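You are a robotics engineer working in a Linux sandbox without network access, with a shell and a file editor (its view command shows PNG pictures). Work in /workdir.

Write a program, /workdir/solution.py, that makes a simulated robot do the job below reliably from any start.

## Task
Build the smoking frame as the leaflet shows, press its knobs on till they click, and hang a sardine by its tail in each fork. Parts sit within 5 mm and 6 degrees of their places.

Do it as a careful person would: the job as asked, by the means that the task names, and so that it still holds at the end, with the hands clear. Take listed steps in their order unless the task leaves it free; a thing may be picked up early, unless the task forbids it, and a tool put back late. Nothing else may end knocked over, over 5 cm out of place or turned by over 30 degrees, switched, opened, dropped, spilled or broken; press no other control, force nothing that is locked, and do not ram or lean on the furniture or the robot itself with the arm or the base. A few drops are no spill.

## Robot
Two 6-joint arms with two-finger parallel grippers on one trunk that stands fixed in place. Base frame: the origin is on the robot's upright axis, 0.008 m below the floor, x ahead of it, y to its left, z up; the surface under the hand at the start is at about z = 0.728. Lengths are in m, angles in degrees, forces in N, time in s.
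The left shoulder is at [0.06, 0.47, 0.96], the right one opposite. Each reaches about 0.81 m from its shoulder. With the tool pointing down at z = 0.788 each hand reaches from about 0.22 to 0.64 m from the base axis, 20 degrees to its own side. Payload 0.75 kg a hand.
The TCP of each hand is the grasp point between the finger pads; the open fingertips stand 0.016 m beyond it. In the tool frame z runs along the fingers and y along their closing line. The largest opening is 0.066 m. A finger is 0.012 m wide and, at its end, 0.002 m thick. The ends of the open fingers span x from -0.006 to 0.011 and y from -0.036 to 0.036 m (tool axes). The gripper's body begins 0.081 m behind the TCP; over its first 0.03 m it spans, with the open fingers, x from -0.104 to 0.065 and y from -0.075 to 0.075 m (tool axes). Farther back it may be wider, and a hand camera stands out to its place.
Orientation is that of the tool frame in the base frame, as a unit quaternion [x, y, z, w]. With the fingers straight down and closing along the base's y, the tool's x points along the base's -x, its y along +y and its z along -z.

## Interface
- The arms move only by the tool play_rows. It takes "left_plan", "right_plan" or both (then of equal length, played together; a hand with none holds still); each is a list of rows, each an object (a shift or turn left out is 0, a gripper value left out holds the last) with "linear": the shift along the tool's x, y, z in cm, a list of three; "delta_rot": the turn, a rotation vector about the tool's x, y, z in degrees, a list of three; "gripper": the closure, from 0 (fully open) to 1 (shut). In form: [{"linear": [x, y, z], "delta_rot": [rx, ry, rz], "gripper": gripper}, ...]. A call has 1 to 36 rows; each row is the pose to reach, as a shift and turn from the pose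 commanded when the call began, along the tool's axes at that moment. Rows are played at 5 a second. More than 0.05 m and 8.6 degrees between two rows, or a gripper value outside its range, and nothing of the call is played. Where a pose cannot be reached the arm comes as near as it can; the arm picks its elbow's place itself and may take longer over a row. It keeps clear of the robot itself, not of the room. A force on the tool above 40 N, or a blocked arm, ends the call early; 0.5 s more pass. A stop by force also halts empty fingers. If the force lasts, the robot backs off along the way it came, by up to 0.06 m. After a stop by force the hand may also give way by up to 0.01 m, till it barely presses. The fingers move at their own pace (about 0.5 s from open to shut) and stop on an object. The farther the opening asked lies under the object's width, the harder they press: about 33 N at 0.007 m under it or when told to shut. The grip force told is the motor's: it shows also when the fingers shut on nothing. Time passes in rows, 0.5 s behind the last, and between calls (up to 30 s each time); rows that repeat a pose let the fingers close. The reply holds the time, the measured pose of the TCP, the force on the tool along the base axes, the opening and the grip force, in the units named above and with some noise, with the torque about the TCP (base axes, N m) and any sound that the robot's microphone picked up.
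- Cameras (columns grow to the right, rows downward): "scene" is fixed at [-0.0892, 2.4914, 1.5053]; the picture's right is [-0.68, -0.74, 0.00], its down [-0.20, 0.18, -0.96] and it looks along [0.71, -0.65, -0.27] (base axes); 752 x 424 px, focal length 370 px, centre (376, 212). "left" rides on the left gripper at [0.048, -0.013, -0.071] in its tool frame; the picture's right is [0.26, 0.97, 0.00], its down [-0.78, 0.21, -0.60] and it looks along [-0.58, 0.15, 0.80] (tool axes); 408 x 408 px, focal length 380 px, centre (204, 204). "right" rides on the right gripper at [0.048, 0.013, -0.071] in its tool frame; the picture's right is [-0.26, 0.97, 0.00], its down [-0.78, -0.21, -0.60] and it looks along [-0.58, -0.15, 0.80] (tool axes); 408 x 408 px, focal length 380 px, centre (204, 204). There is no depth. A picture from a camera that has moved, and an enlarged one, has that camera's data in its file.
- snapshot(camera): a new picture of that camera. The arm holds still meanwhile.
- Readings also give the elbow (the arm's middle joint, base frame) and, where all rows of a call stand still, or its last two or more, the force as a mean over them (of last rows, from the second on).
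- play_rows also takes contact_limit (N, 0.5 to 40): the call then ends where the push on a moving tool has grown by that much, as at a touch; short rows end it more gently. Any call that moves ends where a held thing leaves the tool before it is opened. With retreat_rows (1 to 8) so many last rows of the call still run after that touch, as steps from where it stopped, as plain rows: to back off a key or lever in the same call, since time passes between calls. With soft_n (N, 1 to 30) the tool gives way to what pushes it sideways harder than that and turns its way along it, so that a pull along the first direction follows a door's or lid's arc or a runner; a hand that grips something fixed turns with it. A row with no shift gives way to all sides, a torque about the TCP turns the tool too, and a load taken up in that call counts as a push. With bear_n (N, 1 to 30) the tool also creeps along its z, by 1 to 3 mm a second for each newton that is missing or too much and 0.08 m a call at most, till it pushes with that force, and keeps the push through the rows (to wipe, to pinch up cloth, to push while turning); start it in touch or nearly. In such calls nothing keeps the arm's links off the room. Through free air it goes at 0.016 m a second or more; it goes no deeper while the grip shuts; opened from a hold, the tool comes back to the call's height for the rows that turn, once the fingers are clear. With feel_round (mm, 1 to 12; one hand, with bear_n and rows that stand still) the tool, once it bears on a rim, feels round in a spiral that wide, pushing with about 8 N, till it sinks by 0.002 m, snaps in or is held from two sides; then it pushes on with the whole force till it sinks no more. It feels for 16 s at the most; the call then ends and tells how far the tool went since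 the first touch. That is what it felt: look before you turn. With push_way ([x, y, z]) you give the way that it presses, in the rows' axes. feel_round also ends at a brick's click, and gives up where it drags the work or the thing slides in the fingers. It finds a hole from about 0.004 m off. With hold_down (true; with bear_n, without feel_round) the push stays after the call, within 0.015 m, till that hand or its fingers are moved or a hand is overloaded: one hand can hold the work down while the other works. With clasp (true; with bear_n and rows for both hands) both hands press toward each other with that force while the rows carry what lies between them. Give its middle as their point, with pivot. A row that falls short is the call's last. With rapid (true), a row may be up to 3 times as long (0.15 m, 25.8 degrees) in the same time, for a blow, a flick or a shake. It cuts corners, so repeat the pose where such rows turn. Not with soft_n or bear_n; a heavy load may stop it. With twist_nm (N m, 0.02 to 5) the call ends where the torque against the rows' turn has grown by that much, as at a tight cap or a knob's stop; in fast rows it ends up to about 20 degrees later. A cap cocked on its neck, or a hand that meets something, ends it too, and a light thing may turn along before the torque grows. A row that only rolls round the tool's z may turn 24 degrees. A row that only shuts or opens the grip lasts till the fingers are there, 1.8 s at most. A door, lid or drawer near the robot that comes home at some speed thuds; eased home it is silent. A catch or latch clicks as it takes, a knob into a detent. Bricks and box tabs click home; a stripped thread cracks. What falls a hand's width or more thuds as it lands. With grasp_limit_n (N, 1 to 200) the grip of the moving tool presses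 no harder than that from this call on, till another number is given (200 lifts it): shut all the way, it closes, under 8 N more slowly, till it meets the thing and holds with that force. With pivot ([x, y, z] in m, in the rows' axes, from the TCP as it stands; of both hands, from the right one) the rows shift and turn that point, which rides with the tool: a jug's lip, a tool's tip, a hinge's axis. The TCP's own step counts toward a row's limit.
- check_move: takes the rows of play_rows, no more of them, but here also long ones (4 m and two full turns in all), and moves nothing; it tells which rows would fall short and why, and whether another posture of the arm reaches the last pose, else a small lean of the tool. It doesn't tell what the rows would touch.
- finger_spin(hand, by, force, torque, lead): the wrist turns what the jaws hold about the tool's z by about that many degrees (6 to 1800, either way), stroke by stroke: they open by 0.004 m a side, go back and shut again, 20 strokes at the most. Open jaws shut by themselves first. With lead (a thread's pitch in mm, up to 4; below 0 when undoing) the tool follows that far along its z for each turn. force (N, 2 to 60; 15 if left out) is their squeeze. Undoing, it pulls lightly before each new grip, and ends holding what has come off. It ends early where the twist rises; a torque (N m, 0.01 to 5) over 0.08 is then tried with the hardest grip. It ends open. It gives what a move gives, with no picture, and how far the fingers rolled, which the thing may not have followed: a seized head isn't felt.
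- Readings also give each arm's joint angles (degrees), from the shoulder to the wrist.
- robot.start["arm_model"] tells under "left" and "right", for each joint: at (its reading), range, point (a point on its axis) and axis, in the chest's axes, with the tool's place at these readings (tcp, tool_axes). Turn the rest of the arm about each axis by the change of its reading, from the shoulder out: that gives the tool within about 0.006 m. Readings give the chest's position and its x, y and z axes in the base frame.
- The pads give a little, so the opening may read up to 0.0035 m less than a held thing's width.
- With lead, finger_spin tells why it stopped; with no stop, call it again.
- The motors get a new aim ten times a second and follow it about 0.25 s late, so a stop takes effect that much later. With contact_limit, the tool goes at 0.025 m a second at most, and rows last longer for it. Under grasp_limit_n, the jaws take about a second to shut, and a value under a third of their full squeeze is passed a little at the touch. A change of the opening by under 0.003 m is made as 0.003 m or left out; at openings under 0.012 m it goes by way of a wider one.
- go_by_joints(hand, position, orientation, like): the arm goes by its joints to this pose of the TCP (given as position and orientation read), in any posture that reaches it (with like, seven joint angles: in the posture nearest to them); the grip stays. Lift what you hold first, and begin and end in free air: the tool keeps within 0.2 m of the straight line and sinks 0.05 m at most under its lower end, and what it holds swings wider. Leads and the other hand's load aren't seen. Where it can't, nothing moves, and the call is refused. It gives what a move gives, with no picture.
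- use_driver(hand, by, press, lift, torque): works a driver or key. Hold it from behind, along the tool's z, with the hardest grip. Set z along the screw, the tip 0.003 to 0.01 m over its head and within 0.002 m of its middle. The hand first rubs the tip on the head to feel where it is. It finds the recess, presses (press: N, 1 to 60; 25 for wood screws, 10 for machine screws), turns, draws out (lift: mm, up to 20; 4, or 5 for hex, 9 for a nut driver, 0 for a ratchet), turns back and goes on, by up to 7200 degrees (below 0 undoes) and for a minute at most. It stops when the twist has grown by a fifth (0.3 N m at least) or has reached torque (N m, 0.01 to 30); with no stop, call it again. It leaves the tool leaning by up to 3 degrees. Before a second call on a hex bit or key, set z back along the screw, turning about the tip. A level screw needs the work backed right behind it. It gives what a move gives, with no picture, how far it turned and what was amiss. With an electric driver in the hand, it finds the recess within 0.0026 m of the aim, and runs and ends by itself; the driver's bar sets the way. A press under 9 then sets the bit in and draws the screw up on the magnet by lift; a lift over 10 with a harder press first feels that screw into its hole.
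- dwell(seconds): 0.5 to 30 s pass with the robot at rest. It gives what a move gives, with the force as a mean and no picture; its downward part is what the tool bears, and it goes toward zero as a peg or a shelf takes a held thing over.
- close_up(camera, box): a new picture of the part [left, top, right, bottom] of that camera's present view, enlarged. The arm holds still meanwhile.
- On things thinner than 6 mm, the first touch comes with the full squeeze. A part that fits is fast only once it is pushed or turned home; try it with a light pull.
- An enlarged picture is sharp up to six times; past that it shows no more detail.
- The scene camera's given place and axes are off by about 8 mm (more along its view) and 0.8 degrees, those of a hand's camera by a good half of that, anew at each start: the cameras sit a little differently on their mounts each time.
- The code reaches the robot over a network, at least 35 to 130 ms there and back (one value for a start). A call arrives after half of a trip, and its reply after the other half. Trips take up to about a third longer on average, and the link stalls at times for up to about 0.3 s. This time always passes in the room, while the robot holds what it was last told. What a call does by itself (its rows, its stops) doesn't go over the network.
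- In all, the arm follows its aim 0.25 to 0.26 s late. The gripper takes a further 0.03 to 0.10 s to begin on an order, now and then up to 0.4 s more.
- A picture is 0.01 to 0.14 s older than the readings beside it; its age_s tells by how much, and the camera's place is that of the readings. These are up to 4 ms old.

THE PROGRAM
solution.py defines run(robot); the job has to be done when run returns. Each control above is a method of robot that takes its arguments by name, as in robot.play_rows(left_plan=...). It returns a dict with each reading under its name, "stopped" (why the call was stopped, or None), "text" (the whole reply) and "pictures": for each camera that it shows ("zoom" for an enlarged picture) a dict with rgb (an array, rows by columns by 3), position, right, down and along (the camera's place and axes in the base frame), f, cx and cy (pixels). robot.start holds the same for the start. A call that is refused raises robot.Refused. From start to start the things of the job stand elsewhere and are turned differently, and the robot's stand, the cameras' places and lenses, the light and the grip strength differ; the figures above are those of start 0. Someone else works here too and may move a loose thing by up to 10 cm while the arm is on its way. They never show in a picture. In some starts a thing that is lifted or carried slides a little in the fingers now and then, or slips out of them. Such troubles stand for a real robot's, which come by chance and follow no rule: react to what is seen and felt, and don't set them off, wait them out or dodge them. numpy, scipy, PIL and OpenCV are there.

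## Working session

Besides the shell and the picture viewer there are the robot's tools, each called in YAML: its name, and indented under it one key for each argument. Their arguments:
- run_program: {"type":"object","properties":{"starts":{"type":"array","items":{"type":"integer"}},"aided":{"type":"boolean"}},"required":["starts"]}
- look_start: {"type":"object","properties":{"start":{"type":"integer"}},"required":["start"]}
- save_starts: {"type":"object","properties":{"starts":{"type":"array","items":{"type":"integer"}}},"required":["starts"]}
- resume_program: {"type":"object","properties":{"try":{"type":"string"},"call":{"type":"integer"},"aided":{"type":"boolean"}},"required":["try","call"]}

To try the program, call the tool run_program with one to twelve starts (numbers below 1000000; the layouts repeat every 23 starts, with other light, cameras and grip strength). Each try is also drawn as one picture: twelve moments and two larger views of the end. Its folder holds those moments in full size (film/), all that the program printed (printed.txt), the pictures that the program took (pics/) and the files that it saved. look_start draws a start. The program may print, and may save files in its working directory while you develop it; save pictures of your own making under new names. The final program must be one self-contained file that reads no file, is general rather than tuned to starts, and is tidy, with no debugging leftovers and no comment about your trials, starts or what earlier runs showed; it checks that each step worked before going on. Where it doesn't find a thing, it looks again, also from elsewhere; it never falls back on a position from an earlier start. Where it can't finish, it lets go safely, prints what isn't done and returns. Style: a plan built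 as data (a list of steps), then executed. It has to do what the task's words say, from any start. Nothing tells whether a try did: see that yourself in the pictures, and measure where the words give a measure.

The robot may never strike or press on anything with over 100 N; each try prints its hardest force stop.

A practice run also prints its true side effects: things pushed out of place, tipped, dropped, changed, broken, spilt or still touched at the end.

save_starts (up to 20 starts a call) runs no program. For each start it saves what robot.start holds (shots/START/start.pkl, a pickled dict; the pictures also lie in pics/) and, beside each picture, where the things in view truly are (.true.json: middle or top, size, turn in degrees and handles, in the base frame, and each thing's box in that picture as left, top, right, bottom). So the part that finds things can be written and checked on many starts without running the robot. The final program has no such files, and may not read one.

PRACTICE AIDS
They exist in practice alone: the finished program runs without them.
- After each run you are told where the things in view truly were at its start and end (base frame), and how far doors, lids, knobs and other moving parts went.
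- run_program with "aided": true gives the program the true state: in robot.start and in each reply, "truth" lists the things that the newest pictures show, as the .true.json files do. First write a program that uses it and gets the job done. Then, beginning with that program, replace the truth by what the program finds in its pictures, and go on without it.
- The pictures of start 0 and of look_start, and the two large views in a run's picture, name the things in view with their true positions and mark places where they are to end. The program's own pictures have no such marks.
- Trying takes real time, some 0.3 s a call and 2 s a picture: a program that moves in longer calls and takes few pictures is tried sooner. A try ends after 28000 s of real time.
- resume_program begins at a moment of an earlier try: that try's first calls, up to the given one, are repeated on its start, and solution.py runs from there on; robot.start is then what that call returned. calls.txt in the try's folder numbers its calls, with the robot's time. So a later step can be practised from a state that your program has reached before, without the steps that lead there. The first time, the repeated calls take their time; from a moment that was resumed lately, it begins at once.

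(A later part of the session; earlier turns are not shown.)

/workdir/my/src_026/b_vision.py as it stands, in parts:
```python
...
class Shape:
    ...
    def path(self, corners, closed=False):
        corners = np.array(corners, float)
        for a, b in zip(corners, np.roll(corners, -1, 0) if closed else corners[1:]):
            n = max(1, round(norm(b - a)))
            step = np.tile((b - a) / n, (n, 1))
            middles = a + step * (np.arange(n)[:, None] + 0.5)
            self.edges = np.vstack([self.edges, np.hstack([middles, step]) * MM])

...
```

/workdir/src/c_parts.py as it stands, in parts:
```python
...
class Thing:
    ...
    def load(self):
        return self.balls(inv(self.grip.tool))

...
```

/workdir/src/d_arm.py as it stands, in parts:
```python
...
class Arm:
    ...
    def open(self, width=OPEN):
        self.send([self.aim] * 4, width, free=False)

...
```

run_program:
  starts: [15,16,10,3,17,11,0,20]
  aided: true

```text
start 15: the program ran to its end; ended at 1982 s after 845 calls; force stops 0; side effects: none; picture: runs/027_start15/film.png
truly, at the start (base frame, m): frame base middle [0.532, -0.014, 0.737], turned -83.0 degrees; frame post middle [0.285, 0.334, 0.736], turned 6.0 degrees; drip trough middle [0.412, 0.073, 0.731], turned -87.0 degrees; frame post middle [0.324, -0.399, 0.736], turned -171.0 degrees; drip trough middle [0.412, -0.129, 0.731], turned -95.0 degrees; fork bar middle [0.312, -0.02, 0.738], turned -87.0 degrees; brined sardine middle [0.404, 0.338, 0.738], turned 94.0 degrees; brined sardine middle [0.492, 0.339, 0.738], turned 88.0 degrees; brined sardine middle [0.603, 0.351, 0.73], turned 91.0 degrees; brined sardine middle [0.467, -0.359, 0.738], turned -84.0 degrees; brined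 sardine middle [0.533, -0.356, 0.738], turned -89.0 degrees; brined sardine middle [0.748, -0.313, 0.728], turned 116.0 degrees; lock knob middle [0.349, 0.241, 0.734], turned -95.0 degrees; lock knob middle [0.381, -0.273, 0.734], turned -119.0 degrees; brining board middle [0.533, -0.354, 0.724], turned -87.0 degrees; post cradle middle [0.321, -0.386, 0.728], turned -81.0 degrees
truly, at the end (base frame, m): frame base middle [0.485, -0.004, 0.737], turned -96.0 degrees; frame post middle [0.537, 0.181, 0.844], turned 173.0 degrees; drip trough middle [0.486, 0.081, 0.739], turned -96.0 degrees; frame post middle [0.494, -0.196, 0.844], turned 11.0 degrees; drip trough middle [0.467, -0.088, 0.739], turned -96.0 degrees; fork bar middle [0.492, -0.005, 0.942], turned -96.0 degrees; brined sardine middle [0.518, 0.138, 0.873], turned 1.0 degrees; brined sardine middle [0.511, 0.08, 0.873], turned -2.0 degrees; brined sardine middle [0.502, 0.023, 0.873], turned 4.0 degrees; brined sardine middle [0.486, -0.151, 0.873], turned 6.0 degrees; brined sardine middle [0.492, -0.093, 0.873], turned -17.0 degrees; brined sardine middle [0.762, -0.31, 0.728], turned 112.0 degrees

start 16: the program ran to its end; ended at 1711 s after 758 calls; force stops 0; side effects: none; picture: runs/027_start16/film.png
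truly, at the start (base frame, m): frame base middle [0.545, -0.012, 0.729], turned -85.0 degrees; frame post middle [0.279, 0.288, 0.728], turned 7.0 degrees; drip trough middle [0.407, 0.051, 0.723], turned -72.0 degrees; frame post middle [0.361, -0.431, 0.728], turned -179.0 degrees; drip trough middle [0.439, -0.141, 0.723], turned -79.0 degrees; fork bar middle [0.319, -0.043, 0.73], turned -84.0 degrees; brined sardine middle [0.434, 0.316, 0.73], turned 100.0 degrees; brined sardine middle [0.5, 0.325, 0.73], turned 95.0 degrees; brined sardine middle [0.578, 0.36, 0.73], turned 115.0 degrees; brined sardine middle [0.593, -0.381, 0.73], turned -78.0 degrees; brined sardine middle [0.658, -0.371, 0.73], turned -83.0 degrees; brined sardine middle [0.772, -0.397, 0.727], turned 79.0 degrees; lock knob middle [0.362, 0.234, 0.726], turned 68.0 degrees; lock knob middle [0.408, -0.295, 0.726], turned -102.0 degrees; bar rest middle [0.339, -0.041, 0.718], turned -84.0 degrees; post cradle middle [0.36, -0.418, 0.72], turned -89.0 degrees
truly, at the end (base frame, m): frame base middle [0.501, -0.009, 0.729], turned -99.0 degrees; drip trough middle [0.503, 0.077, 0.731], turned -98.0 degrees; frame post middle [0.502, -0.201, 0.836], turned 6.0 degrees; drip trough middle [0.479, -0.093, 0.731], turned -99.0 degrees; fork bar middle [0.507, -0.01, 0.934], turned -99.0 degrees; brined sardine middle [0.54, 0.132, 0.865], turned 12.0 degrees; brined sardine middle [0.531, 0.074, 0.865], turned -92.0 degrees; brined sardine middle [0.522, 0.017, 0.865], turned -43.0 degrees; brined sardine middle [0.505, -0.098, 0.865], turned 174.0 degrees; brined sardine middle [0.493, -0.155, 0.865], turned 87.0 degrees; brined sardine middle [0.784, -0.397, 0.72], turned 100.0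 degrees; lock knob middle [0.558, 0.175, 0.953], turned 133.0 degrees; lock knob middle [0.501, -0.201, 0.953], turned -21.0 degrees

start 10: the program ran to its end; ended at 2053 s after 936 calls; force stops 0; side effects: none; picture: runs/027_start10/film.png
truly, at the start (base frame, m): frame base middle [0.614, -0.213, 0.746], turned -87.0 degrees; frame post middle [0.356, 0.129, 0.745], turned 6.0 degrees; drip trough middle [0.492, -0.13, 0.74], turned -93.0 degrees; frame post middle [0.38, -0.582, 0.745], turned -179.0 degrees; drip trough middle [0.494, -0.345, 0.74], turned 78.0 degrees; fork bar middle [0.391, -0.212, 0.747], turned -89.0 degrees; brined sardine middle [0.551, 0.134, 0.747], turned 91.0 degrees; brined sardine middle [0.617, 0.132, 0.747], turned 86.0 degrees; brined sardine middle [0.683, 0.13, 0.747], turned 89.0 degrees; brined sardine middle [0.612, -0.598, 0.747], turned -71.0 degrees; brined sardine middle [0.675, -0.579, 0.747], turned -76.0 degrees; brined sardine middle [0.79, -0.508, 0.741], turned -144.0 degrees; lock knob middle [0.48, 0.043, 0.743], turned -37.0 degrees; lock knob middle [0.49, -0.49, 0.743], turned -107.0 degrees; post cradle middle [0.356, 0.117, 0.737], turned -84.0 degrees; bar rest middle [0.412, -0.212, 0.735], turned -89.0 degrees
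truly, at the end (base frame, m): frame base middle [0.614, -0.213, 0.746], turned -87.0 degrees; frame post middle [0.634, -0.022, 0.853], turned 164.0 degrees; drip trough middle [0.598, -0.127, 0.748], turned -87.0 degrees; frame post middle [0.655, -0.401, 0.853], turned 3.0 degrees; drip trough middle [0.608, -0.301, 0.748], turned 93.0 degrees; fork bar middle [0.62, -0.213, 0.951], turned -87.0 degrees; brined sardine middle [0.632, -0.242, 0.882], turned 1.0 degrees; brined sardine middle [0.563, 0.175, 0.747], turned 89.0 degrees; brined sardine middle [0.736, 0.136, 0.738], turned 94.0 degrees; brined sardine middle [0.638, -0.358, 0.882], turned 7.0 degrees; brined sardine middle [0.626, -0.126, 0.882], turned 9.0 degrees; brined sardine middle [0.619, -0.068, 0.882], turned 5.0 degrees; lock knob middle [0.633, -0.022, 0.97], turned -118.0 degrees; lock knob middle [0.653, -0.402, 0.97], turned -36.0 degrees

start 3: the program ran to its end; ended at 2201 s after 1012 calls; force stops 0; side effects: none; picture: runs/027_start3/film.png
truly, at the start (base frame, m): frame base middle [0.572, -0.054, 0.741], turned -92.0 degrees; frame post middle [0.363, 0.309, 0.74], turned -8.0 degrees; drip trough middle [0.456, 0.053, 0.734], turned -88.0 degrees; frame post middle [0.316, -0.387, 0.74], turned -171.0 degrees; drip trough middle [0.437, -0.167, 0.734], turned 78.0 degrees; fork bar middle [0.346, -0.051, 0.742], turned -93.0 degrees; brined sardine middle [0.514, 0.316, 0.741], turned 79.0 degrees; brined sardine middle [0.578, 0.301, 0.741], turned 74.0 degrees; brined sardine middle [0.642, 0.285, 0.741], turned 77.0 degrees; brined sardine middle [0.463, -0.401, 0.741], turned -92.0 degrees; brined sardine middle [0.601, -0.433, 0.741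], turned 104.0 degrees; brined sardine middle [0.742, -0.388, 0.731], turned -75.0 degrees; lock knob middle [0.415, 0.223, 0.738], turned -92.0 degrees; lock knob middle [0.393, -0.318, 0.738], turned 147.0 degrees; bar rest middle [0.367, -0.052, 0.729], turned -93.0 degrees; post cradle middle [0.36, 0.297, 0.731], turned -98.0 degrees
truly, at the end (base frame, m): frame base middle [0.548, -0.063, 0.741], turned -99.0 degrees; frame post middle [0.608, 0.12, 0.848], turned 152.0 degrees; drip trough middle [0.551, 0.023, 0.742], turned -98.0 degrees; frame post middle [0.548, -0.256, 0.848], turned 15.0 degrees; drip trough middle [0.524, -0.147, 0.742], turned 81.0 degrees; fork bar middle [0.554, -0.064, 0.945], turned -99.0 degrees; brined sardine middle [0.578, 0.02, 0.877], turned -24.0 degrees; brined sardine middle [0.587, 0.077, 0.877], turned -90.0 degrees; brined sardine middle [0.565, -0.037, 0.877], turned -129.0 degrees; brined sardine middle [0.542, -0.209, 0.877], turned 109.0 degrees; brined sardine middle [0.555, -0.094, 0.877], turned 174.0 degrees; brined sardine middle [0.746, -0.406, 0.731], turned -93.0 degrees; lock knob middle [0.606, 0.12, 0.964], turned -65.0 degrees; lock knob middle [0.546, -0.255, 0.964], turned -150.0 degrees

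start 17: the program ran to its end; ended at 1840 s after 810 calls; force stops 0; side effects: none; picture: runs/027_start17/film.png
truly, at the start (base frame, m): frame base middle [0.563, 0.274, 0.746], turned -79.0 degrees; frame post middle [0.3, 0.641, 0.745], turned -5.0 degrees; drip trough middle [0.419, 0.403, 0.739], turned -87.0 degrees; frame post middle [0.33, -0.081, 0.745], turned 174.0 degrees; drip trough middle [0.422, 0.181, 0.739], turned -93.0 degrees; fork bar middle [0.325, 0.278, 0.747], turned -89.0 degrees; brined sardine middle [0.44, 0.724, 0.738], turned 91.0 degrees; brined sardine middle [0.644, 0.69, 0.747], turned -89.0 degrees; brined sardine middle [0.497, -0.077, 0.747], turned -88.0 degrees; brined sardine middle [0.562, -0.078, 0.747], turned -93.0 degrees; brined sardine middle [0.704, -0.127, 0.741], turned -27.0 degrees; lock knob middle [0.426, 0.594, 0.743], turned -71.0 degrees; lock knob middle [0.422, 0.004, 0.743], turned 179.0 degrees; post cradle middle [0.33, -0.069, 0.736], turned -96.0 degrees; bar rest middle [0.345, 0.278, 0.734], turned -89.0 degrees; post cradle middle [0.298, 0.629, 0.736], turned -95.0 degrees
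truly, at the end (base frame, m): frame base middle [0.563, 0.274, 0.746], turned -79.0 degrees; frame post middle [0.557, 0.466, 0.853], turned -169.0 degrees; drip trough middle [0.536, 0.356, 0.747], turned -79.0 degrees; frame post middle [0.629, 0.093, 0.853], turned -50.0 degrees; drip trough middle [0.568, 0.188, 0.747], turned -79.0 degrees; fork bar middle [0.57, 0.275, 0.951], turned -79.0 degrees; brined sardine middle [0.575, 0.305, 0.882], turned 46.0 degrees; brined sardine middle [0.552, 0.419, 0.882], turned 49.0 degrees; brined sardine middle [0.594, 0.191, 0.882], turned -40.0 degrees; brined sardine middle [0.563, 0.362, 0.882], turned 45.0 degrees; brined sardine middle [0.586, 0.248, 0.882], turned 74.0 degrees; brined sardine middle [0.74, -0.133, 0.737], turned -31.0 degrees; lock knob middle [0.628, 0.093, 0.97], turned -125.0 degrees; lock knob middle [0.555, 0.465, 0.97], turned -122.0 degrees

start 11: the program ran to its end; ended at 393 s after 154 calls; force stops 0; side effects: none; picture: runs/027_start11/film.png
truly, at the start (base frame, m): frame base middle [0.458, 0.032, 0.736], turned -89.0 degrees; drip trough middle [0.336, 0.095, 0.729], turned -87.0 degrees; drip trough middle [0.624, -0.043, 0.729], turned 84.0 degrees; brined sardine middle [0.344, 0.402, 0.736], turned 84.0 degrees; brined sardine middle [0.409, 0.392, 0.736], turned 79.0 degrees; brined sardine middle [0.474, 0.433, 0.736], turned 78.0 degrees; brined sardine middle [0.46, -0.381, 0.736], turned -67.0 degrees; brined sardine middle [0.522, -0.358, 0.736], turned -72.0 degrees; brined sardine middle [0.644, -0.297, 0.73], turned -133.0 degrees; lock knob middle [0.297, 0.206, 0.733], turned 90.0 degrees; lock knob middle [0.356, -0.078, 0.733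], turned -128.0 degrees; brining board middle [0.409, 0.39, 0.722], turned -99.0 degrees; leaflet middle [0.691, 0.351, 0.85], turned -98.0 degrees; brining board middle [0.521, -0.357, 0.722], turned -70.0 degrees
truly, at the end (base frame, m): frame base middle [0.458, 0.032, 0.736], turned -89.0 degrees; frame post middle [0.199, 0.362, 0.735], turned 8.0 degrees; drip trough middle [0.336, 0.095, 0.729], turned -87.0 degrees; frame post middle [0.493, -0.158, 0.843], turned 62.0 degrees; drip trough middle [0.624, -0.043, 0.729], turned 84.0 degrees; brined sardine middle [0.344, 0.402, 0.736], turned 84.0 degrees; brined sardine middle [0.409, 0.392, 0.736], turned 79.0 degrees; brined sardine middle [0.474, 0.433, 0.736], turned 78.0 degrees; brined sardine middle [0.46, -0.381, 0.736], turned -67.0 degrees; brined sardine middle [0.522, -0.358, 0.736], turned -72.0 degrees; brined sardine middle [0.644, -0.297, 0.73], turned -133.0 degrees; lock knob middle [0.297, 0.206, 0.733], turned 90.0 degrees; lock knob middle [0.356, -0.078, 0.733], turned -128.0 degrees

start 0: the program ran to its end; ended at 1811 s after 785 calls; force stops 0; side effects: none; picture: runs/027_start0/film.png
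truly, at the start (base frame, m): frame base middle [0.599, 0.221, 0.746], turned -98.0 degrees; frame post middle [0.359, 0.571, 0.746], turned -10.0 degrees; drip trough middle [0.484, 0.319, 0.74], turned -93.0 degrees; frame post middle [0.328, -0.104, 0.746], turned 177.0 degrees; drip trough middle [0.425, 0.102, 0.74], turned -86.0 degrees; fork bar middle [0.338, 0.234, 0.748], turned -93.0 degrees; brined sardine middle [0.48, 0.675, 0.747], turned 76.0 degrees; brined sardine middle [0.567, 0.595, 0.747], turned 88.0 degrees; brined sardine middle [0.633, 0.596, 0.747], turned 91.0 degrees; brined sardine middle [0.511, -0.182, 0.747], turned -72.0 degrees; brined sardine middle [0.575, -0.166, 0.747], turned -77.0 degrees; brined sardine middle [0.708, -0.14, 0.741], turned -165.0 degrees; lock knob middle [0.49, 0.434, 0.743], turned 166.0 degrees; lock knob middle [0.398, -0.019, 0.743], turned -99.0 degrees; post cradle middle [0.356, 0.559, 0.737], turned -100.0 degrees; bar rest middle [0.358, 0.233, 0.735], turned -93.0 degrees
truly, at the end (base frame, m): frame base middle [0.599, 0.221, 0.746], turned -98.0 degrees; frame post middle [0.656, 0.405, 0.853], turned -169.0 degrees; drip trough middle [0.576, 0.137, 0.748], turned 82.0 degrees; frame post middle [0.603, 0.029, 0.853], turned 52.0 degrees; drip trough middle [0.6, 0.307, 0.748], turned -98.0 degrees; fork bar middle [0.606, 0.22, 0.951], turned -98.0 degrees; brined sardine middle [0.629, 0.305, 0.882], turned -32.0 degrees; brined sardine middle [0.637, 0.363, 0.882], turned -55.0 degrees; brined sardine middle [0.613, 0.19, 0.882], turned -1.0 degrees; brined sardine middle [0.617, 0.248, 0.883], turned -10.0 degrees; brined sardine middle [0.601, 0.133, 0.883], turned -7.0 degrees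; brined sardine middle [0.712, -0.133, 0.74], turned -161.0 degrees; lock knob middle [0.654, 0.405, 0.97], turned -11.0 degrees

start 20: the program ran to its end; ended at 2338 s after 1023 calls; force stops 0; side effects: none; picture: runs/027_start20/film.png
truly, at the start (base frame, m): frame base middle [0.594, -0.024, 0.738], turned -101.0 degrees; frame post middle [0.372, 0.345, 0.738], turned -12.0 degrees; drip trough middle [0.459, 0.082, 0.732], turned -93.0 degrees; frame post middle [0.324, -0.349, 0.738], turned -172.0 degrees; drip trough middle [0.447, -0.101, 0.732], turned -106.0 degrees; fork bar middle [0.358, -0.001, 0.74], turned -96.0 degrees; brined sardine middle [0.512, 0.394, 0.739], turned 76.0 degrees; brined sardine middle [0.575, 0.375, 0.739], turned 71.0 degrees; brined sardine middle [0.71, 0.421, 0.729], turned 77.0 degrees; brined sardine middle [0.425, -0.387, 0.739], turned -97.0 degrees; brined sardine middle [0.49, -0.398, 0.739], turned -102.0 degrees; brined sardine middle [0.748, -0.329, 0.729], turned 54.0 degrees; lock knob middle [0.442, 0.227, 0.735], turned 42.0 degrees; lock knob middle [0.429, -0.236, 0.735], turned -158.0 degrees; bar rest middle [0.379, -0.003, 0.727], turned -96.0 degrees; post cradle middle [0.321, -0.336, 0.729], turned -82.0 degrees
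truly, at the end (base frame, m): frame base middle [0.509, -0.034, 0.738], turned -76.0 degrees; frame post middle [0.491, 0.157, 0.845], turned 180.0 degrees; drip trough middle [0.479, 0.047, 0.74], turned -76.0 degrees; frame post middle [0.586, -0.211, 0.845], turned 35.0 degrees; drip trough middle [0.521, -0.119, 0.74], turned -75.0 degrees; fork bar middle [0.515, -0.033, 0.943], turned -76.0 degrees; brined sardine middle [0.493, 0.051, 0.875], turned 9.0 degrees; brined sardine middle [0.488, 0.11, 0.874], turned 15.0 degrees; brined sardine middle [0.517, -0.003, 0.874], turned 15.0 degrees; brined sardine middle [0.537, -0.117, 0.875], turned 4.0 degrees; brined sardine middle [0.56, -0.171, 0.874], turned 15.0 degrees; brined sardine middle [0.531, -0.059, 0.874], turned 14.0 degrees; lock knob middle [0.49, 0.157, 0.962], turned 0.0 degrees
```

```bash
cd /workdir; for s in 15 16 10 3 17 0 11; do echo "== $s"; grep -n -v '^    \|^   lag\|^   press\|^  hover\|^  end off\|^  put\|^  sits' runs/027_start$s/out.txt | grep -v 'try 1 call' | cut -c1-170 | tail -32 | awk '!/no hand can bring it/ || n++<1' | grep -v 'try [0-9]* call' ; done
```

```text
== 15
360:  slid [ 0.7469 -0.3169  0.7257] 115.77002023695827
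362:  sweep 5 844
367:the sardine at +29 mm along the frame: no hand can bring it
392:Giving up: the sardine at +29 mm along the frame keeps failing
393:END 845 cpu 278
394:Not done: the sardine at +29 mm along the frame
395:Not done: the last look at the sardines
== 16
311:  sweep 4 715
336:the sardine at +29 mm along the frame: no hand can bring it
363:Giving up: the sardine at +29 mm along the frame keeps failing
364:END 758 cpu 232
365:Not done: the sardine at +29 mm along the frame
366:Not done: the last look at the sardines
== 10
418:  sweep 6 935
423:the sardine at -29 mm along the frame: no hand can bring it
448:Giving up: the sardine at -29 mm along the frame keeps failing
449:END 936 cpu 294
450:Not done: the sardine at -29 mm along the frame
451:Not done: the sardine at +87 mm along the frame
452:Not done: the last look at the sardines
== 3
447:  sweep 5 974
452:  slide right sardine 26.4 [-79.  -8.  17.] [-11.2642 -41.    ] [  10.   63.   51. -156.  -28.   76.] call 974
457:   haul [1.3 0.4 9.4] [-0.03 -3.78  1.42  0.17 -0.02 -0.01] [ 9.6  0.6 -3.9] 0.0124
458:  slid [ 0.7525 -0.3868  0.7294] -89.334836703405
460:  sweep 5 1011
465:the sardine at +87 mm along the frame: no hand can bring it
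486:Giving up: the sardine at +87 mm along the frame keeps failing
487:END 1012 cpu 320
488:Not done: the sardine at +87 mm along the frame
489:Not done: the last look at the sardines
== 17
348:  sweep 5 785
353:  slide right sardine 9.9 [-90.  -4.  13.] [ 34.1375 -33.    ] [ 37.  61.  56. -49.  29. -65.] call 785
358:  slid [ 0.7308 -0.1383  0.7353] -26.39550871787778
360:  sweep 5 809
363:the sardine at +145 mm along the frame: no hand can bring it
386:Giving up: the sardine at +145 mm along the frame keeps failing
387:END 810 cpu 279
388:Not done: the sardine at +145 mm along the frame
389:Not done: the last look at the sardines
== 0
340:  slid [ 0.7155 -0.1377  0.7397] -164.99989321400466
342:  sweep 5 784
345:the sardine at +145 mm along the frame: no hand can bring it
370:Giving up: the sardine at +145 mm along the frame keeps failing
371:END 785 cpu 249
372:Not done: the sardine at +145 mm along the frame
373:Not done: the last look at the sardines
== 11
60:the post at -190 mm along the frame: no hand can bring it
75:Giving up: the post at -190 mm along the frame keeps failing
76:END 154 cpu 104
77:Not done: the post at -190 mm along the frame
78:Not done: the trough at -86 mm along the frame
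79:Not done: the trough at +86 mm along the frame
80:Not done: the fork bar at +0 mm along the frame
81:Not done: the knob at -190 mm along the frame
82:Not done: the knob at +190 mm along the frame
83:Not done: the press on the knob at -190 mm along the frame
84:Not done: the press on the knob at +190 mm along the frame
85:Not done: the sardine at -145 mm along the frame
86:Not done: the sardine at +145 mm along the frame
87:Not done: the sardine at -87 mm along the frame
88:Not done: the sardine at +87 mm along the frame
89:Not done: the sardine at -29 mm along the frame
90:Not done: the sardine at +29 mm along the frame
91:Not done: the last look at the sardines
```

```bash
cd /workdir && for s in 15 16 10 3 17 0 20; do echo "== $s"; sed -n '/slide [a-z]* sardine/,$p' runs/027_start$s/out.txt | sed '/no hand can/q' | grep -v 'try [0-9]* call\|^   lag\|sweep' | cut -c1-150 | head -42; done
```

```text
== 15
  slide left sardine 4.3 [-79.   5.  15.] [-13.6767  24.    ] [ 16.  50.  71.  17.  48. -85.] call 694
    fit 700 sardine [ 0.5  1.3 -0.4 -0.   0.   1.6] 0.64
    settle 1 0.37
    settle 0 0.76
    shut 19.4
  slid [0.601  0.3495 0.7297] 92.44885512471666
    sardine 0.78 0.0 [0.6022 0.3531 0.7302]
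    sardine 0.77 1.0 [0.6023 0.3532 0.7298]
    sardine 0.52 0.07 [0.6703 0.3801 0.7225]
    sardine 0.5 0.13 [0.6674 0.4063 0.7214]
    sardine 0.49 0.87 [0.6071 0.3471 0.7278]
    sardine 0.41 0.87 [0.685  0.3894 0.7231]
  slide left sardine 5.2 [-78.   5.  14.] [  0. -24.] [ 20.  54.  60.  -3.  60. 118.] call 721
    fit 723 sardine [ 0.7 -0.8 -0.8  0.   0.   0.1] 0.75
    settle 0 0.57
    settle 0 0.47
    shut 17.5
   haul [ 2.  -0.7  8.1] [-0.02 -2.99 -0.01  0.04  0.07 -0.01] [ 4.9 -1.3 -2.5] 0.0148
   haul [-0.3  0.   1. ] [ 0.   -3.84  0.8   0.02  0.04 -0.01] [ 8.7 -3.  -2.3] 0.0144
   haul [-0.4  0.4 -0.5] [-0.   -3.97  1.38 -0.04  0.01  0.  ] [ 8.2 -3.  -2.6] 0.0141
   haul [-1.1  0.3 -1.3] [ 0.03 -3.6   1.58 -0.09  0.04  0.01] [ 7.7 -3.  -2.4] 0.0137
   haul [-0.9  0.1 -1.2] [ 0.04 -2.81  0.96 -0.04  0.16  0.01] [ 7.8 -3.6 -1.5] 0.0137
   haul [ 1.  -1.1  0. ] [ 0.08 -2.15 -0.2   0.08  0.2   0.01] [ 6.7 -1.6 -2.6] 0.0129
   haul [ 1.  -1.2  0. ] [ 0.12 -1.5  -1.37  0.2   0.23  0.  ] [ 3.2 -0.6 -1.3] 0.0129
  slid [0.555  0.3704 0.7294] 96.01018329491222
    sardine 0.7 0.0 [0.5608 0.3826 0.7361]
    sardine 0.69 1.0 [0.5608 0.3826 0.7361]
    sardine 0.57 1.0 [0.5578 0.3804 0.7361]
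    sardine 0.51 0.47 [0.6749 0.4168 0.7181]
    sardine 0.48 1.0 [0.5576 0.3786 0.7362]
    sardine 0.38 0.93 [0.6806 0.4096 0.7339]
    fit 750 sardine [-1.2  1.1  0.6 -0.  -0.   0.2] 0.61
    settle 0 0.8
    settle 0 0.66
    shut 33.8
  put -29 left (np.float64(0.9), array([  61.,   53.,   82., -111.,   59.,  -42.])) call 754
    fit 762 anchor [-0.6  1.4 -0.1 -0.1 -0.   0. ] 0.66
    fit 762 sardine [ 2.   0.8  0.6 -2.9 -0.5 -0.2] 0.53
  hover off 2.6 3.0
    settle 0 0.57
    fit 773 anchor [ 1.7  4.1  0.9 -0.1 -0.1 -0.2] 0.64
    fit 773 sardine [-4.8 -1.6 -0.4  2.3 16.1 -0.7] 0.75
== 16
  slide right sardine 2.8 [53. -2. 11.] [ 0. 12.] [ 5. 56. 61.  0. 53. 90.] call 681
    fit 689 sardine [-0.5  0.3  0.1  0.  -0.   1. ] 0.75
    settle 0 0.96
    settle 1 0.46
    shut 15.4
   haul [4.  1.  8.8] [ 0.02 -2.24 -1.69  0.13  0.12  0.  ] [ 6.1  1.7 -3.8] 0.0154
   haul [-1.3  4.2  0.4] [ 0.47 -3.57  0.45  0.18 -0.04  0.01] [ 5.9  0.  -3.4] 0.0154
   haul [ 0.6 -2.  -0.3] [ 0.24 -3.   -0.41  0.18  0.03 -0.  ] [ 7.9  0.6 -3.8] 0.0154
   haul [-0.7  0.2  0.4] [ 0.31 -3.48  0.13  0.1   0.04  0.03] [ 8.1 -0.1 -3.4] 0.0154
   haul [ 0.1 -0.7 -0.3] [ 0.29 -3.33  0.12 -0.05  0.03  0.04] [ 8.  -0.1 -3.1] 0.0154
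   haul [-0.4 -0.1 -0.3] [ 0.3  -3.29  0.27 -0.09  0.03  0.02] [ 7.2  0.7 -3.1] 0.0154
   haul [ 0.9 -0.3 -0. ] [ 0.16 -3.02 -0.14  0.14  0.   -0.02] [ 5.3  0.7 -3.2] 0.0154
   haul [ 1.   0.8 -1. ] [ 0.21 -2.15 -0.92  0.2  -0.03 -0.01] [ 6.7 -0.4 -3.7] 0.0154
   haul [ 1.   0.8 -1. ] [ 0.26 -1.27 -1.69  0.25 -0.06 -0.  ] [ 1.5 -1.2 -2.8] 0.0154
  slid [ 0.5797 -0.3526  0.7282] -83.79452022290062
    sardine 0.7 0.0 [ 0.5818 -0.3541  0.7283]
    sardine 0.7 1.0 [ 0.5818 -0.3541  0.7283]
    sardine 0.69 1.0 [ 0.5819 -0.3535  0.7283]
    sardine 0.67 0.4 [ 0.7718 -0.4023  0.7192]
    fit 717 sardine [-0.   0.7  0.1  0.   0.  -0.1] 0.6
    settle 1 0.37
    settle 0 0.53
    shut 33.9
  put 145 right (np.float64(0.8), array([ 57.,  45., 103.,  74., -70., -31.])) call 722
    fit 732 anchor [ 0.5 -0.2 -0.2  0.4  0.1  0.2] 0.75
    fit 732 sardine [-1.4  1.1 -0.6 -1.6  0.8  0.2] 0.76
  hover off 2.6 2.0
    settle 1 0.63
    fit 744 anchor [-0.6 -0.9  0.8  0.4  0.1  0.2] 0.74
    fit 744 sardine [ 0.2 -1.2  0.2  1.  -0.1 -0.3] 0.66
  end off 1.7 [1.9513 1.0849]
    fit 753 anchor [ 1.  -0.7 -0.6  0.3 -0.  -0. ] 0.75
    fit 753 sardine [-0.2 -0.2 -0.4 -1.9 -0.2 -2.4] 0.76
  sits [-0.2 -0.2 -0.4 -1.9 -0.2 -2.4]
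the sardine at +29 mm along the frame: no hand can bring it
== 10
  slide right sardine 2.3 [-78.  -2.  12.] [ 0. 12.] [-5. 54. 59.  5. 56. 70.] call 602
    fit 608 sardine [-2.3 -0.6 -0.7  0.   0.   0.5] 0.78
    settle 2 0.43
    settle 1 0.83
    shut 23.9
   haul [ 4.5 -0.5 11.1] [ 0.   -4.14  0.42 -0.03 -0.12  0.01] [ 4.5 -0.1 -3. ] 0.0232
   haul [-1.2  2.8 -0.6] [ 0.28 -4.43  1.18 -0.01 -0.1   0.02] [ 8.5 -1.4 -4. ] 0.023
   haul [ 0.7 -0.9 -0.6] [ 0.13 -2.93 -1.06  0.09  0.09  0.01] [ 8.1 -0.5 -3.7] 0.023
   haul [-1.   1.7 -0.1] [ 0.27 -3.03 -0.95  0.19  0.18  0.01] [ 8.6 -1.1 -3.2] 0.023
   haul [-1.2 -0.2  0.1] [ 0.28 -4.02  0.7   0.13  0.08  0.01] [ 7.  -0.4 -3. ] 0.0228
   haul [ 0.6 -0.5 -0. ] [ 0.3  -3.63  0.   -0.03  0.11  0.02] [ 7.2 -0.9 -3.8] 0.0228
   haul [ 0.6 -0.5 -0. ] [ 0.31 -3.24 -0.7  -0.19  0.14  0.04] [ 4.9 -1.1 -2.3] 0.0228
  slid [ 0.6274 -0.5622  0.7443] -75.99653901339575
    sardine 0.85 1.0 [ 0.7922 -0.5092  0.7385]
    sardine 0.85 1.0 [ 0.7919 -0.5092  0.7403]
    sardine 0.75 0.0 [ 0.6327 -0.5613  0.7452]
    sardine 0.75 1.0 [ 0.6327 -0.5613  0.7452]
    sardine 0.63 1.0 [ 0.6284 -0.5611  0.7453]
    fit 638 sardine [-1.   0.6  0.2  0.   0.   0. ] 0.69
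    settle 0 0.69
    settle 2 2.94
    shut 33.8
  put -87 right (np.float64(0.5), array([ 43.,  56.,  81.,  47., -60., -30.])) call 644
    fit 654 anchor [ 0.  -1.4  0.5  0.7 -0.1  0. ] 0.72
    fit 654 sardine [-4.1  3.  -1.8 -2.4  0.9  3.8] 0.72
  hover off 5.9 4.8
    settle 0 0.67
    fit 665 anchor [-1.5  0.7 -0.1  0.1 -0.  -0. ] 0.76
    fit 665 sardine [ 2.9 -3.2 -1.6 -0.2 -8.  -3.1] 0.78
  end off 13.4 [5.3032 8.5183]
    fit 673 anchor [ 0.7 -1.2  0.3 -0.3 -0.  -0.1] 0.8
    fit 673 sardine [ 2.6 -0.6  1.7 -4.6 10.  -0.4] 0.55
  hover off 8.8 6.1
    fit 679 anchor [ 0.4 -0.7 -0.1 -0.  -0.  -0.1] 0.78
    fit 679 sardine [-2.4  1.6 -0.5  8.3  0.8  0.3] 0.75
  hover off 3.8 8.1
    fit 685 anchor [-0.1 -0.4 -0.1 -0.  -0.  -0.1] 0.76
    fit 685 sardine [-0.3 -0.1  0.4 -1.3 -0.3  0.1] 0.72
  hover off 1.0 1.2
    settle 0 0.42
    fit 699 anchor [ 0.   0.4  0.2 -0.1  0.   0. ] 0.78
    fit 699 sardine [ 0.5 -0.9 -0.1 -1.4 -0.3 -0.6] 0.79
== 3
  slide left sardine 2.8 [48.  2. 11.] [ 0. 12.] [ 12.  55.  61.   1.  52. -90.] call 851
    fit 855 sardine [-0.1 -0.2  0.1 -0.   0.  -0. ] 0.67
    settle 2 0.65
    settle 1 0.87
    shut 15.2
   haul [ 3.1 -0.7  9.5] [-0.02 -3.64  0.61  0.05 -0.07  0.  ] [ 4.3 -0.5 -3.3] 0.0151
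   haul [0.2 3.6 0.5] [-0.42 -4.22  1.3   0.08 -0.08 -0.  ] [ 8.1 -1.  -2.6] 0.015
   haul [-1.  -1.  -0.7] [-0.22 -4.31  1.82 -0.09 -0.08 -0.01] [ 7.6 -1.4 -2. ] 0.0149
   haul [0.2 0.9 0. ] [-0.25 -3.99  1.16 -0.26  0.   -0.03] [ 7.  -2.9 -2.5] 0.0149
   haul [ 0.2 -0.3 -0.4] [-0.24 -3.51  0.52 -0.22  0.06 -0.02] [ 6.8 -2.5 -4. ] 0.0143
   haul [-1.2  1.   0.1] [-0.42 -4.73  2.66 -0.01 -0.1  -0.06] [ 6.4 -2.2 -3.3] 0.0143
   haul [-0.  -1.7 -0.2] [-0.27 -4.64  2.72  0.1  -0.14 -0.07] [ 7.  -1.9 -3.3] 0.0142
   haul [1.1 1.1 0.1] [-0.45 -4.21  1.9   0.2  -0.1  -0.1 ] [ 6.4 -1.4 -2.9] 0.0142
   haul [ 0.5 -1.9  0. ] [-0.25 -3.78  1.14  0.21 -0.07 -0.1 ] [ 4.7 -1.6 -4.5] 0.0142
  slid [0.5871 0.3421 0.7404] 78.780620307792
    sardine 0.72 0.0 [0.5912 0.3394 0.7399]
    sardine 0.72 1.0 [0.5912 0.3394 0.74  ]
    sardine 0.71 1.0 [0.5939 0.3406 0.7401]
    sardine 0.71 1.0 [0.5939 0.3406 0.7401]
    sardine 0.55 0.87 [0.7305 0.3741 0.7279]
    sardine 0.55 0.87 [0.7286 0.3728 0.7321]
    fit 887 sardine [ 3.8 -0.7 -0.1 -0.   0.   1.6] 0.73
    settle 0 0.44
    settle 0 0.64
    shut 33.9
  put -29 left (np.float64(2.3), array([ 56.,  63.,  52., -88.,  45., -73.])) call 891
    fit 900 anchor [ 0.1  1.3  0.9  0.1 -0.1 -0.2] 0.7
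    fit 900 sardine [ 3.1 -0.9 -1.  -2.1 -1.2 -0.2] 0.75
  hover off 2.4 2.4
    settle 0 0.54
    fit 911 anchor [-0.5 -0.4 -0.3 -0.1  0.1  0.1] 0.65
    fit 911 sardine [-0.4  0.3 -0.4 -1.7  0.2  0.3] 0.72
  end off 1.4 [1.0109 1.8704]
    fit 920 anchor [-0.7  0.9 -0.1  0.8 -0.1 -0. ] 0.69
    fit 920 sardine [ 0.2 -2.8  0.7 -2.   0.4  1.6] 0.73
  sits [ 0.2 -2.8  0.7 -2.   0.4  1.6]
  slide right sardine 13.1 [-74.  -7.  16.] [11.2642 41.    ] [ 8. 62. 53. 38. 35. 52.] call 920
    fit 924 sardine [-1.3  1.3  1.   0.  -0.   0. ] 0.8
    settle 1 0.6
    settle 0 0.28
    shut 12.8
   haul [2.9 0.1 9.1] [ 0.   -2.45 -0.85 -0.24  0.05  0.05] [10.   0.  -4.7] 0.0108
== 17
  slide left sardine 3.0 [48. -2. 11.] [  0. -12.] [-17.  56.  55.   3.  58.  72.] call 680
    fit 687 sardine [-0.5 -0.7  0.4  0.   0.   0.3] 0.82
    settle 1 0.58
    settle 0 0.68
    shut 15.5
   haul [1.7 0.4 9.3] [ 0.01 -3.48  0.28 -0.02  0.1   0.01] [ 8.1  3.  -2.8] 0.0152
   haul [-0.3 -0.8  0.8] [ 0.07 -3.64 -0.03  0.    0.21  0.01] [ 9.7  2.5 -2.5] 0.0152
   haul [ 0.6 -1.1 -0.2] [ 0.22 -3.93  0.72 -0.01  0.09  0.01] [ 3.6  0.8 -1.9] 0.0147
   haul [-0.4 -2.2 -0.8] [ 0.43 -4.41  2.13  0.02 -0.01  0.01] [ 8.   3.2 -2.5] 0.0147
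   haul [0.3 0.8 0.3] [ 0.33 -4.39  1.93  0.08 -0.03  0.  ] [ 5.2  1.  -2.4] 0.0147
   haul [-0.5  0.4 -1. ] [ 0.25 -4.52  2.89  0.14 -0.16 -0.01] [ 6.9  1.8 -3. ] 0.0147
   haul [ 0.  -0.1 -0.2] [ 0.25 -4.66  3.34  0.18 -0.22 -0.03] [ 6.6  2.3 -3.4] 0.0145
   haul [ 1.1 -0.5  1.5] [ 0.32 -4.84  2.56  0.23 -0.15 -0.04] [ 6.7  1.5 -2. ] 0.0145
   haul [1.6 0.1 0.3] [ 0.33 -4.43  1.72  0.3  -0.17 -0.06] [ 3.9  1.5 -2.9] 0.0145
  slid [0.5789 0.6607 0.7464] -89.59193832505142
    sardine 0.86 0.0 [0.5827 0.661  0.7459]
    sardine 0.85 1.0 [0.5827 0.661  0.7459]
    sardine 0.65 0.4 [0.7419 0.6968 0.7264]
    sardine 0.65 0.27 [0.7377 0.6994 0.7318]
    sardine 0.63 0.27 [0.7361 0.6465 0.7361]
    sardine 0.6 0.4 [0.7383 0.5938 0.7355]
    fit 717 sardine [-0.6  0.8  0.2  0.  -0.   0.5] 0.79
    settle 0 0.58
    settle 0 0.72
    shut 33.8
  put 87 left (np.float64(0.7), array([  44.,   48.,   91., -112.,   61.,  -38.])) call 721
    fit 730 anchor [ 0.1  0.4  0.1 -0.1  0.1  0.1] 0.78
    fit 730 sardine [ 2.8 -1.1  1.1 -0.8 -1.4 -0.2] 0.57
  hover off 3.1 1.5
    settle 1 0.86
    fit 745 anchor [-0.5  0.3  0.1  0.3  0.1  0.2] 0.76
    fit 745 sardine [-0.8 -0.8  0.4  0.8  0.1  0.1] 0.64
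  end off 1.8 [1.6597 0.8528]
    fit 757 anchor [-0.3  0.4 -0.3  0.7  0.   0.1] 0.74
    fit 757 sardine [-0.   0.2 -0.3 -2.3  0.3  3.8] 0.64
  sits [-0.   0.2 -0.3 -2.3  0.3  3.8]
  slide right sardine 9.4 [-90.  -4.  13.] [ 34.1375 -33.    ] [ 40.  59.  57. -45.  36. -69.] call 757
    fit 762 sardine [-2.7  0.3 -0.  -0.  -0.   0.3] 0.78
    settle 5 0.88
    settle 1 0.58
    shut 0.0
  slid [ 0.7025 -0.1299  0.7404] -27.304571963682307
== 0
  slide right sardine 2.3 [48. -2. 11.] [  0. -12.] [ 28.  53.  62.  -3.  55. -73.] call 663
    fit 670 sardine [-1.8 -0.8  0.6  0.   0.   0.5] 0.74
    settle 1 0.88
    settle 0 0.9
    shut 13.8
   haul [2.4 1.8 9.4] [ 0.03 -3.75  0.67  0.04 -0.06 -0.01] [ 5.   1.1 -3.8] 0.0138
   haul [-2.8  2.8 -0.1] [ 0.48 -5.    2.98 -0.04 -0.22  0.03] [ 9.4  2.9 -3. ] 0.0134
   haul [ 2.4 -0.9 -0.9] [ 0.31 -3.21  0.51 -0.13 -0.11  0.03] [ 6.4  3.2 -2.6] 0.0134
   haul [-0.7 -0.5  0.1] [ 0.36 -3.67  1.23 -0.29 -0.11  0.07] [ 7.1  2.5 -3.4] 0.0134
   haul [ 0.1 -1.1 -0.3] [ 0.22 -4.    2.05 -0.24 -0.2   0.06] [ 6.9  3.1 -3. ] 0.0134
   haul [-0.   1.8  0.2] [ 0.43 -3.61  1.27 -0.29 -0.17  0.07] [ 5.3  2.5 -2.4] 0.0134
   haul [ 1.4 -0.3  0.2] [ 0.31 -3.25  0.53 -0.26 -0.17  0.06] [ 3.3  0.5 -2. ] 0.0134
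  slid [ 0.529  -0.165   0.7461] -77.38831085670007
    sardine 0.81 0.0 [ 0.5334 -0.1644  0.7457]
    sardine 0.81 1.0 [ 0.5334 -0.1644  0.7457]
    sardine 0.81 1.0 [ 0.5332 -0.1645  0.7457]
    sardine 0.81 1.0 [ 0.5332 -0.1646  0.7457]
    sardine 0.81 1.0 [ 0.5333 -0.1639  0.7457]
    sardine 0.5 1.0 [ 0.5287 -0.1585  0.7462]
    fit 700 sardine [-0.7 -0.5  0.2  0.   0.   0. ] 0.74
    settle 1 0.59
    settle 0 0.87
    shut 34.2
  put 87 right None call 705
    fit 714 sardine [-1.9  0.3  0.2  0.   0.  -1.1] 0.82
    settle 1 0.89
    settle 0 0.77
    shut 34.2
  put 87 left (np.float64(1.1), array([ 42.,  58.,  86.,  36., -71., -20.])) call 719
    fit 729 anchor [-0.4 -0.   0.3  0.5  0.   0. ] 0.7
    fit 729 sardine [-0.8  0.1  3.1  4.   1.8 -1.3] 0.64
  hover off 4.6 4.5
    settle 1 0.75
    fit 740 anchor [ 0.  -0.4 -0.1  0.4 -0.   0.1] 0.76
    fit 740 sardine [ 0.3 -0.9 -0.3 -1.8 -0.2  0.3] 0.64
  end off 0.7 [0.5728 2.0582]
    fit 749 anchor [ 0.3 -1.2  0.9  0.1 -0.2 -0.3] 0.63
    fit 749 sardine [ 0.1  0.4 -0.2 -2.3  0.2  3.4] 0.64
  sits [ 0.1  0.4 -0.2 -2.3  0.2  3.4]
  slide right sardine 7.9 [58.  4. 12.] [ 27.1791 -24.    ] [  23.   62.   50. -157.  -41.    0.] call 749
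    fit 759 sardine [-0.6 -0.4 -0.1  0.   0.  -0.4] 0.74
    settle 2 0.84
== 20
  slide left sardine 5.6 [53.  5. 13.] [  0. -24.] [-2. 58. 61. 14. 35. 65.] call 739
    fit 746 sardine [-0.1 -1.4 -0.4 -0.   0.  -0.5] 0.62
    settle 2 0.76
    settle 0 0.58
    shut 14.8
   haul [0.9 0.4 9. ] [-0.03 -4.46  2.64  0.05 -0.09  0.02] [ 7.7  0.8 -4.1] 0.0144
  slid [0.7015 0.415  0.7282] 76.61357774846667
    sardine 0.71 0.0 [0.7081 0.4161 0.7284]
    sardine 0.71 1.0 [0.7082 0.4162 0.728 ]
    sardine 0.55 0.53 [0.7066 0.3895 0.7228]
    sardine 0.54 0.27 [0.8078 0.3257 0.7254]
    sardine 0.5 0.0 [0.8023 0.3227 0.7216]
    sardine 0.47 0.8 [0.7069 0.3947 0.7301]
  slide left sardine 5.2 [-86.   4.  14.] [13.6767 24.    ] [ 18.  56.  62. -25.  40. -64.] call 768
    fit 771 sardine [-0.2  0.5 -0.1 -0.   0.   0.9] 0.65
    settle 0 0.62
    settle 0 0.64
    shut 19.9
   haul [0.7 0.3 8. ] [-0.01 -3.79  1.87 -0.12  0.   -0.02] [ 9.4 -4.2 -3.8] 0.0137
  slid [0.6978 0.42   0.7283] 79.31214967695875
    sardine 0.74 0.0 [0.7077 0.4184 0.7287]
    sardine 0.73 1.0 [0.7081 0.4185 0.7275]
    sardine 0.52 0.0 [0.8064 0.3186 0.7151]
    sardine 0.5 0.27 [0.8072 0.3345 0.7268]
  slide left sardine 9.4 [-78.   7.  15.] [  0. -33.] [11. 58. 56.  3. 47. 85.] call 789
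    fit 791 sardine [ 0.3 -1.1 -0.4 -0.   0.  -0. ] 0.73
    settle 0 0.69
    settle 0 0.66
    shut 20.3
  slid [0.7055 0.4172 0.7282] 75.1733917841979
    sardine 0.68 0.0 [0.7127 0.4235 0.7276]
    sardine 0.68 1.0 [0.7129 0.4236 0.7271]
    sardine 0.56 0.6 [0.7117 0.3987 0.7252]
    sardine 0.54 0.6 [0.7135 0.4036 0.7257]
    sardine 0.53 0.0 [0.8094 0.3211 0.7147]
    sardine 0.51 0.33 [0.8076 0.3285 0.7273]
  slide left sardine 7.8 [-78.   5.  14.] [  0. -24.] [11. 61. 49.  2. 52. 91.] call 810
    fit 812 sardine [-0.2 -0.3  0.4  0.  -0.  -0.1] 0.6
    settle 0 0.57
    settle 0 0.83
    shut 23.0
   haul [ 1.1 -0.1  8.5] [ 0.   -3.89  1.76 -0.02  0.    0.01] [10.6 -2.  -3.1] 0.0211
```

```bash
cd /workdir && cat exp/calls.py; cat > exp/t54.py <<'EOF'
import sys; sys.path.insert(0,'/workdir')
from off import *
for r in sorted(glob.glob(f'runs/{sys.argv[1]}*/log.pkl')):
    log=pickle.load(open(r,'rb'))
    for e in log:
        x=e.get('reply')
        if e.get('refused'): print(r[5:-8],e['n'],'REFUSED',e['refused'][:150])
        if x and (x.get('stopped') or 'out of reach' in x.get('text','')): print(r[5:-8],e['n'],e['name'],x['stopped'] or [l for l in x['text'].split('\n') if 'reach' in l],x['left_width'],x['right_width'])
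EOF
python3 exp/t54.py 027; grep -h -A4 'slide [a-z]* sardine' runs/027*/out.txt | grep 'slide\|shut' | paste - - | cut -c1-150
```

```text
import sys; sys.path.insert(0,'/workdir')
from dev import *
log,_=load(sys.argv[1]);a,b=int(sys.argv[2]),int(sys.argv[3])
import re
KN=re.compile(r'^(time_s|(left|right)[_ ](position|orientation|wrist_force|mean force|ft_torque|width|grip_force|joint angles|elbow|joints allow)|chest|head)')
for e in log:
    if a<=e['n']<=b and e['name']!='note':
        r=e['reply'];kw=e['kw'];s=kw.get('hand') or kw.get('camera') or ('left' if 'left_plan' in kw else 'right')
        if r is None: print(e['n'],e['name'],s,'REFUSED',e['refused']);continue
        if s+'_position' not in r: print(e['n'],e['name'],s);continue
        print(e['n'],e['name'][:4],s[0],len(kw.get(s+'_plan',[])),r['time_s'],r[s+'_position'],np.delete(r[s+'_joint angles'],2).tolist(),r[s+'_wrist_force'],r[s+'_width'],np.delete(np.round(kw['like']),2).tolist() if 'like' in kw else '',[l for l in r['text'].split('\n') if not KN.match(l)] or '')
027_start0 768 play_rows stopped in row 6 (right hand): the held thing left the tool; the commanded pose is now the measured one 0.0659 0.0
027_start10 279 play_rows stopped in row 10 (right hand): the held thing left the tool; the commanded pose is now the measured one 0.0659 0.0
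027_start10 763 play_rows stopped in row 6 (left hand): the held thing left the tool; the commanded pose is now the measured one 0.0 0.0657
027_start10 785 play_rows stopped in row 6 (left hand): the held thing left the tool; the commanded pose is now the measured one 0.0 0.0657
027_start10 809 play_rows stopped in row 6 (left hand): the held thing left the tool; the commanded pose is now the measured one 0.0 0.0657
027_start10 847 play_rows stopped in row 6 (right hand): the held thing left the tool; the commanded pose is now the measured one 0.0655 0.0
027_start10 915 play_rows stopped in row 6 (left hand): the held thing left the tool; the commanded pose is now the measured one 0.0 0.0655
027_start15 706 play_rows stopped in row 6 (left hand): the held thing left the tool; the commanded pose is now the measured one 0.0 0.0661
027_start15 827 play_rows stopped in row 6 (right hand): the held thing left the tool; the commanded pose is now the measured one 0.0657 0.0
027_start17 795 play_rows stopped in row 3 (right hand): the held thing left the tool; the commanded pose is now the measured one 0.0658 0.0
027_start20 241 play_rows stopped in row 6 (left hand): the arm was blocked; the commanded pose is now the measured one 0.0113 0.0659
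027_start20 754 play_rows stopped in row 6 (left hand): the held thing left the tool; the commanded pose is now the measured one 0.0 0.0659
027_start20 777 play_rows stopped in row 6 (left hand): the held thing left the tool; the commanded pose is now the measured one 0.0 0.0659
027_start20 796 play_rows stopped in row 6 (left hand): the held thing left the tool; the commanded pose is now the measured one 0.0 0.0659
027_start20 901 play_rows stopped in row 2 (right hand): the held thing left the tool; the commanded pose is now the measured one 0.0659 0.0
027_start3 931 play_rows stopped in row 4 (right hand): the held thing left the tool; the commanded pose is now the measured one 0.0659 0.0
027_start3 957 play_rows stopped in row 6 (right hand): the held thing left the tool; the commanded pose is now the measured one 0.0659 0.0
027_start3 988 play_rows stopped in row 2 (right hand): the held thing left the tool; the commanded pose is now the measured one 0.0659 0.0
  slide right sardine 2.3 [48. -2. 11.] [  0. -12.] [ 28.  53.  62.  -3.  55. -73.] call 663	    shut 13.8
  slide right sardine 7.9 [58.  4. 12.] [ 27.1791 -24.    ] [  23.   62.   50. -157.  -41.    0.] call 749	    shut 10.9
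  slide right sardine 2.3 [-78.  -2.  12.] [ 0. 12.] [-5. 54. 59.  5. 56. 70.] call 602	    shut 23.9
  slide left sardine 3.3 [51.  3. 12.] [-14.6648  12.    ] [ 23.  58.  53.  14.  55. -81.] call 711	    shut 12.9
  slide left sardine 12.1 [58.  4. 12.] [ 27.1791 -24.    ] [17. 62. 52. 37. 39. 76.] call 752	    shut 10.6
  slide left sardine 12.0 [58.  4. 12.] [ 27.1791 -24.    ] [18. 63. 49. 34. 38. 81.] call 778	    shut 9.7
  slide left sardine 16.5 [58.  5. 12.] [ 24.7926 -33.    ] [19. 62. 54. 40. 29. 73.] call 800	    shut 9.3
  slide right sardine 8.8 [60. -3. 10.] [37.6822 24.    ] [-12.  61.  56.  36.  32.  99.] call 824	    shut 14.1
  slide left sardine 17.2 [54.  6. 15.] [-24.7926  33.    ] [  19.   64.   53. -131.  -25.   61.] call 900	    shut 7.0
  slide left sardine 4.3 [-79.   5.  15.] [-13.6767  24.    ] [ 16.  50.  71.  17.  48. -85.] call 694	    shut 19.4
  slide left sardine 5.2 [-78.   5.  14.] [  0. -24.] [ 20.  54.  60.  -3.  60. 118.] call 721	    shut 17.5
  slide right sardine 15.6 [51.  7. 15.] [-12.5366  33.    ] [ 21.  63.  51. 155. -36. -75.] call 808	    shut 10.6
  slide right sardine 2.8 [53. -2. 11.] [ 0. 12.] [ 5. 56. 61.  0. 53. 90.] call 681	    shut 15.4
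  slide left sardine 3.0 [48. -2. 11.] [  0. -12.] [-17.  56.  55.   3.  58.  72.] call 680	    shut 15.5
  slide right sardine 9.4 [-90.  -4.  13.] [ 34.1375 -33.    ] [ 40.  59.  57. -45.  36. -69.] call 757	    shut 0.0
  slide right sardine 9.9 [-90.  -4.  13.] [ 34.1375 -33.    ] [ 37.  61.  56. -49.  29. -65.] call 785	    shut 10.0
  slide left sardine 5.6 [53.  5. 13.] [  0. -24.] [-2. 58. 61. 14. 35. 65.] call 739	    shut 14.8
  slide left sardine 5.2 [-86.   4.  14.] [13.6767 24.    ] [ 18.  56.  62. -25.  40. -64.] call 768	    shut 19.9
  slide left sardine 9.4 [-78.   7.  15.] [  0. -33.] [11. 58. 56.  3. 47. 85.] call 789	    shut 20.3
  slide left sardine 7.8 [-78.   5.  14.] [  0. -24.] [11. 61. 49.  2. 52. 91.] call 810	    shut 23.0
  slide right sardine 3.2 [-84.   2.  13.] [-29.2797 -12.    ] [  2.  55.  64.  27.  39. -72.] call 881	    shut 19.9
  slide left sardine 2.8 [48.  2. 11.] [ 0. 12.] [ 12.  55.  61.   1.  52. -90.] call 851	    shut 15.2
  slide right sardine 13.1 [-74.  -7.  16.] [11.2642 41.    ] [ 8. 62. 53. 38. 35. 52.] call 920	    shut 12.8
  slide right sardine 13.9 [-79.  -8.  17.] [-11.2642 -41.    ] [   8.   62.   53. -142.  -32.   53.] call 945	    shut 19.3
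  slide right sardine 26.4 [-79.  -8.  17.] [-11.2642 -41.    ] [  10.   63.   51. -156.  -28.   76.] call 974	    shut 18.3
```

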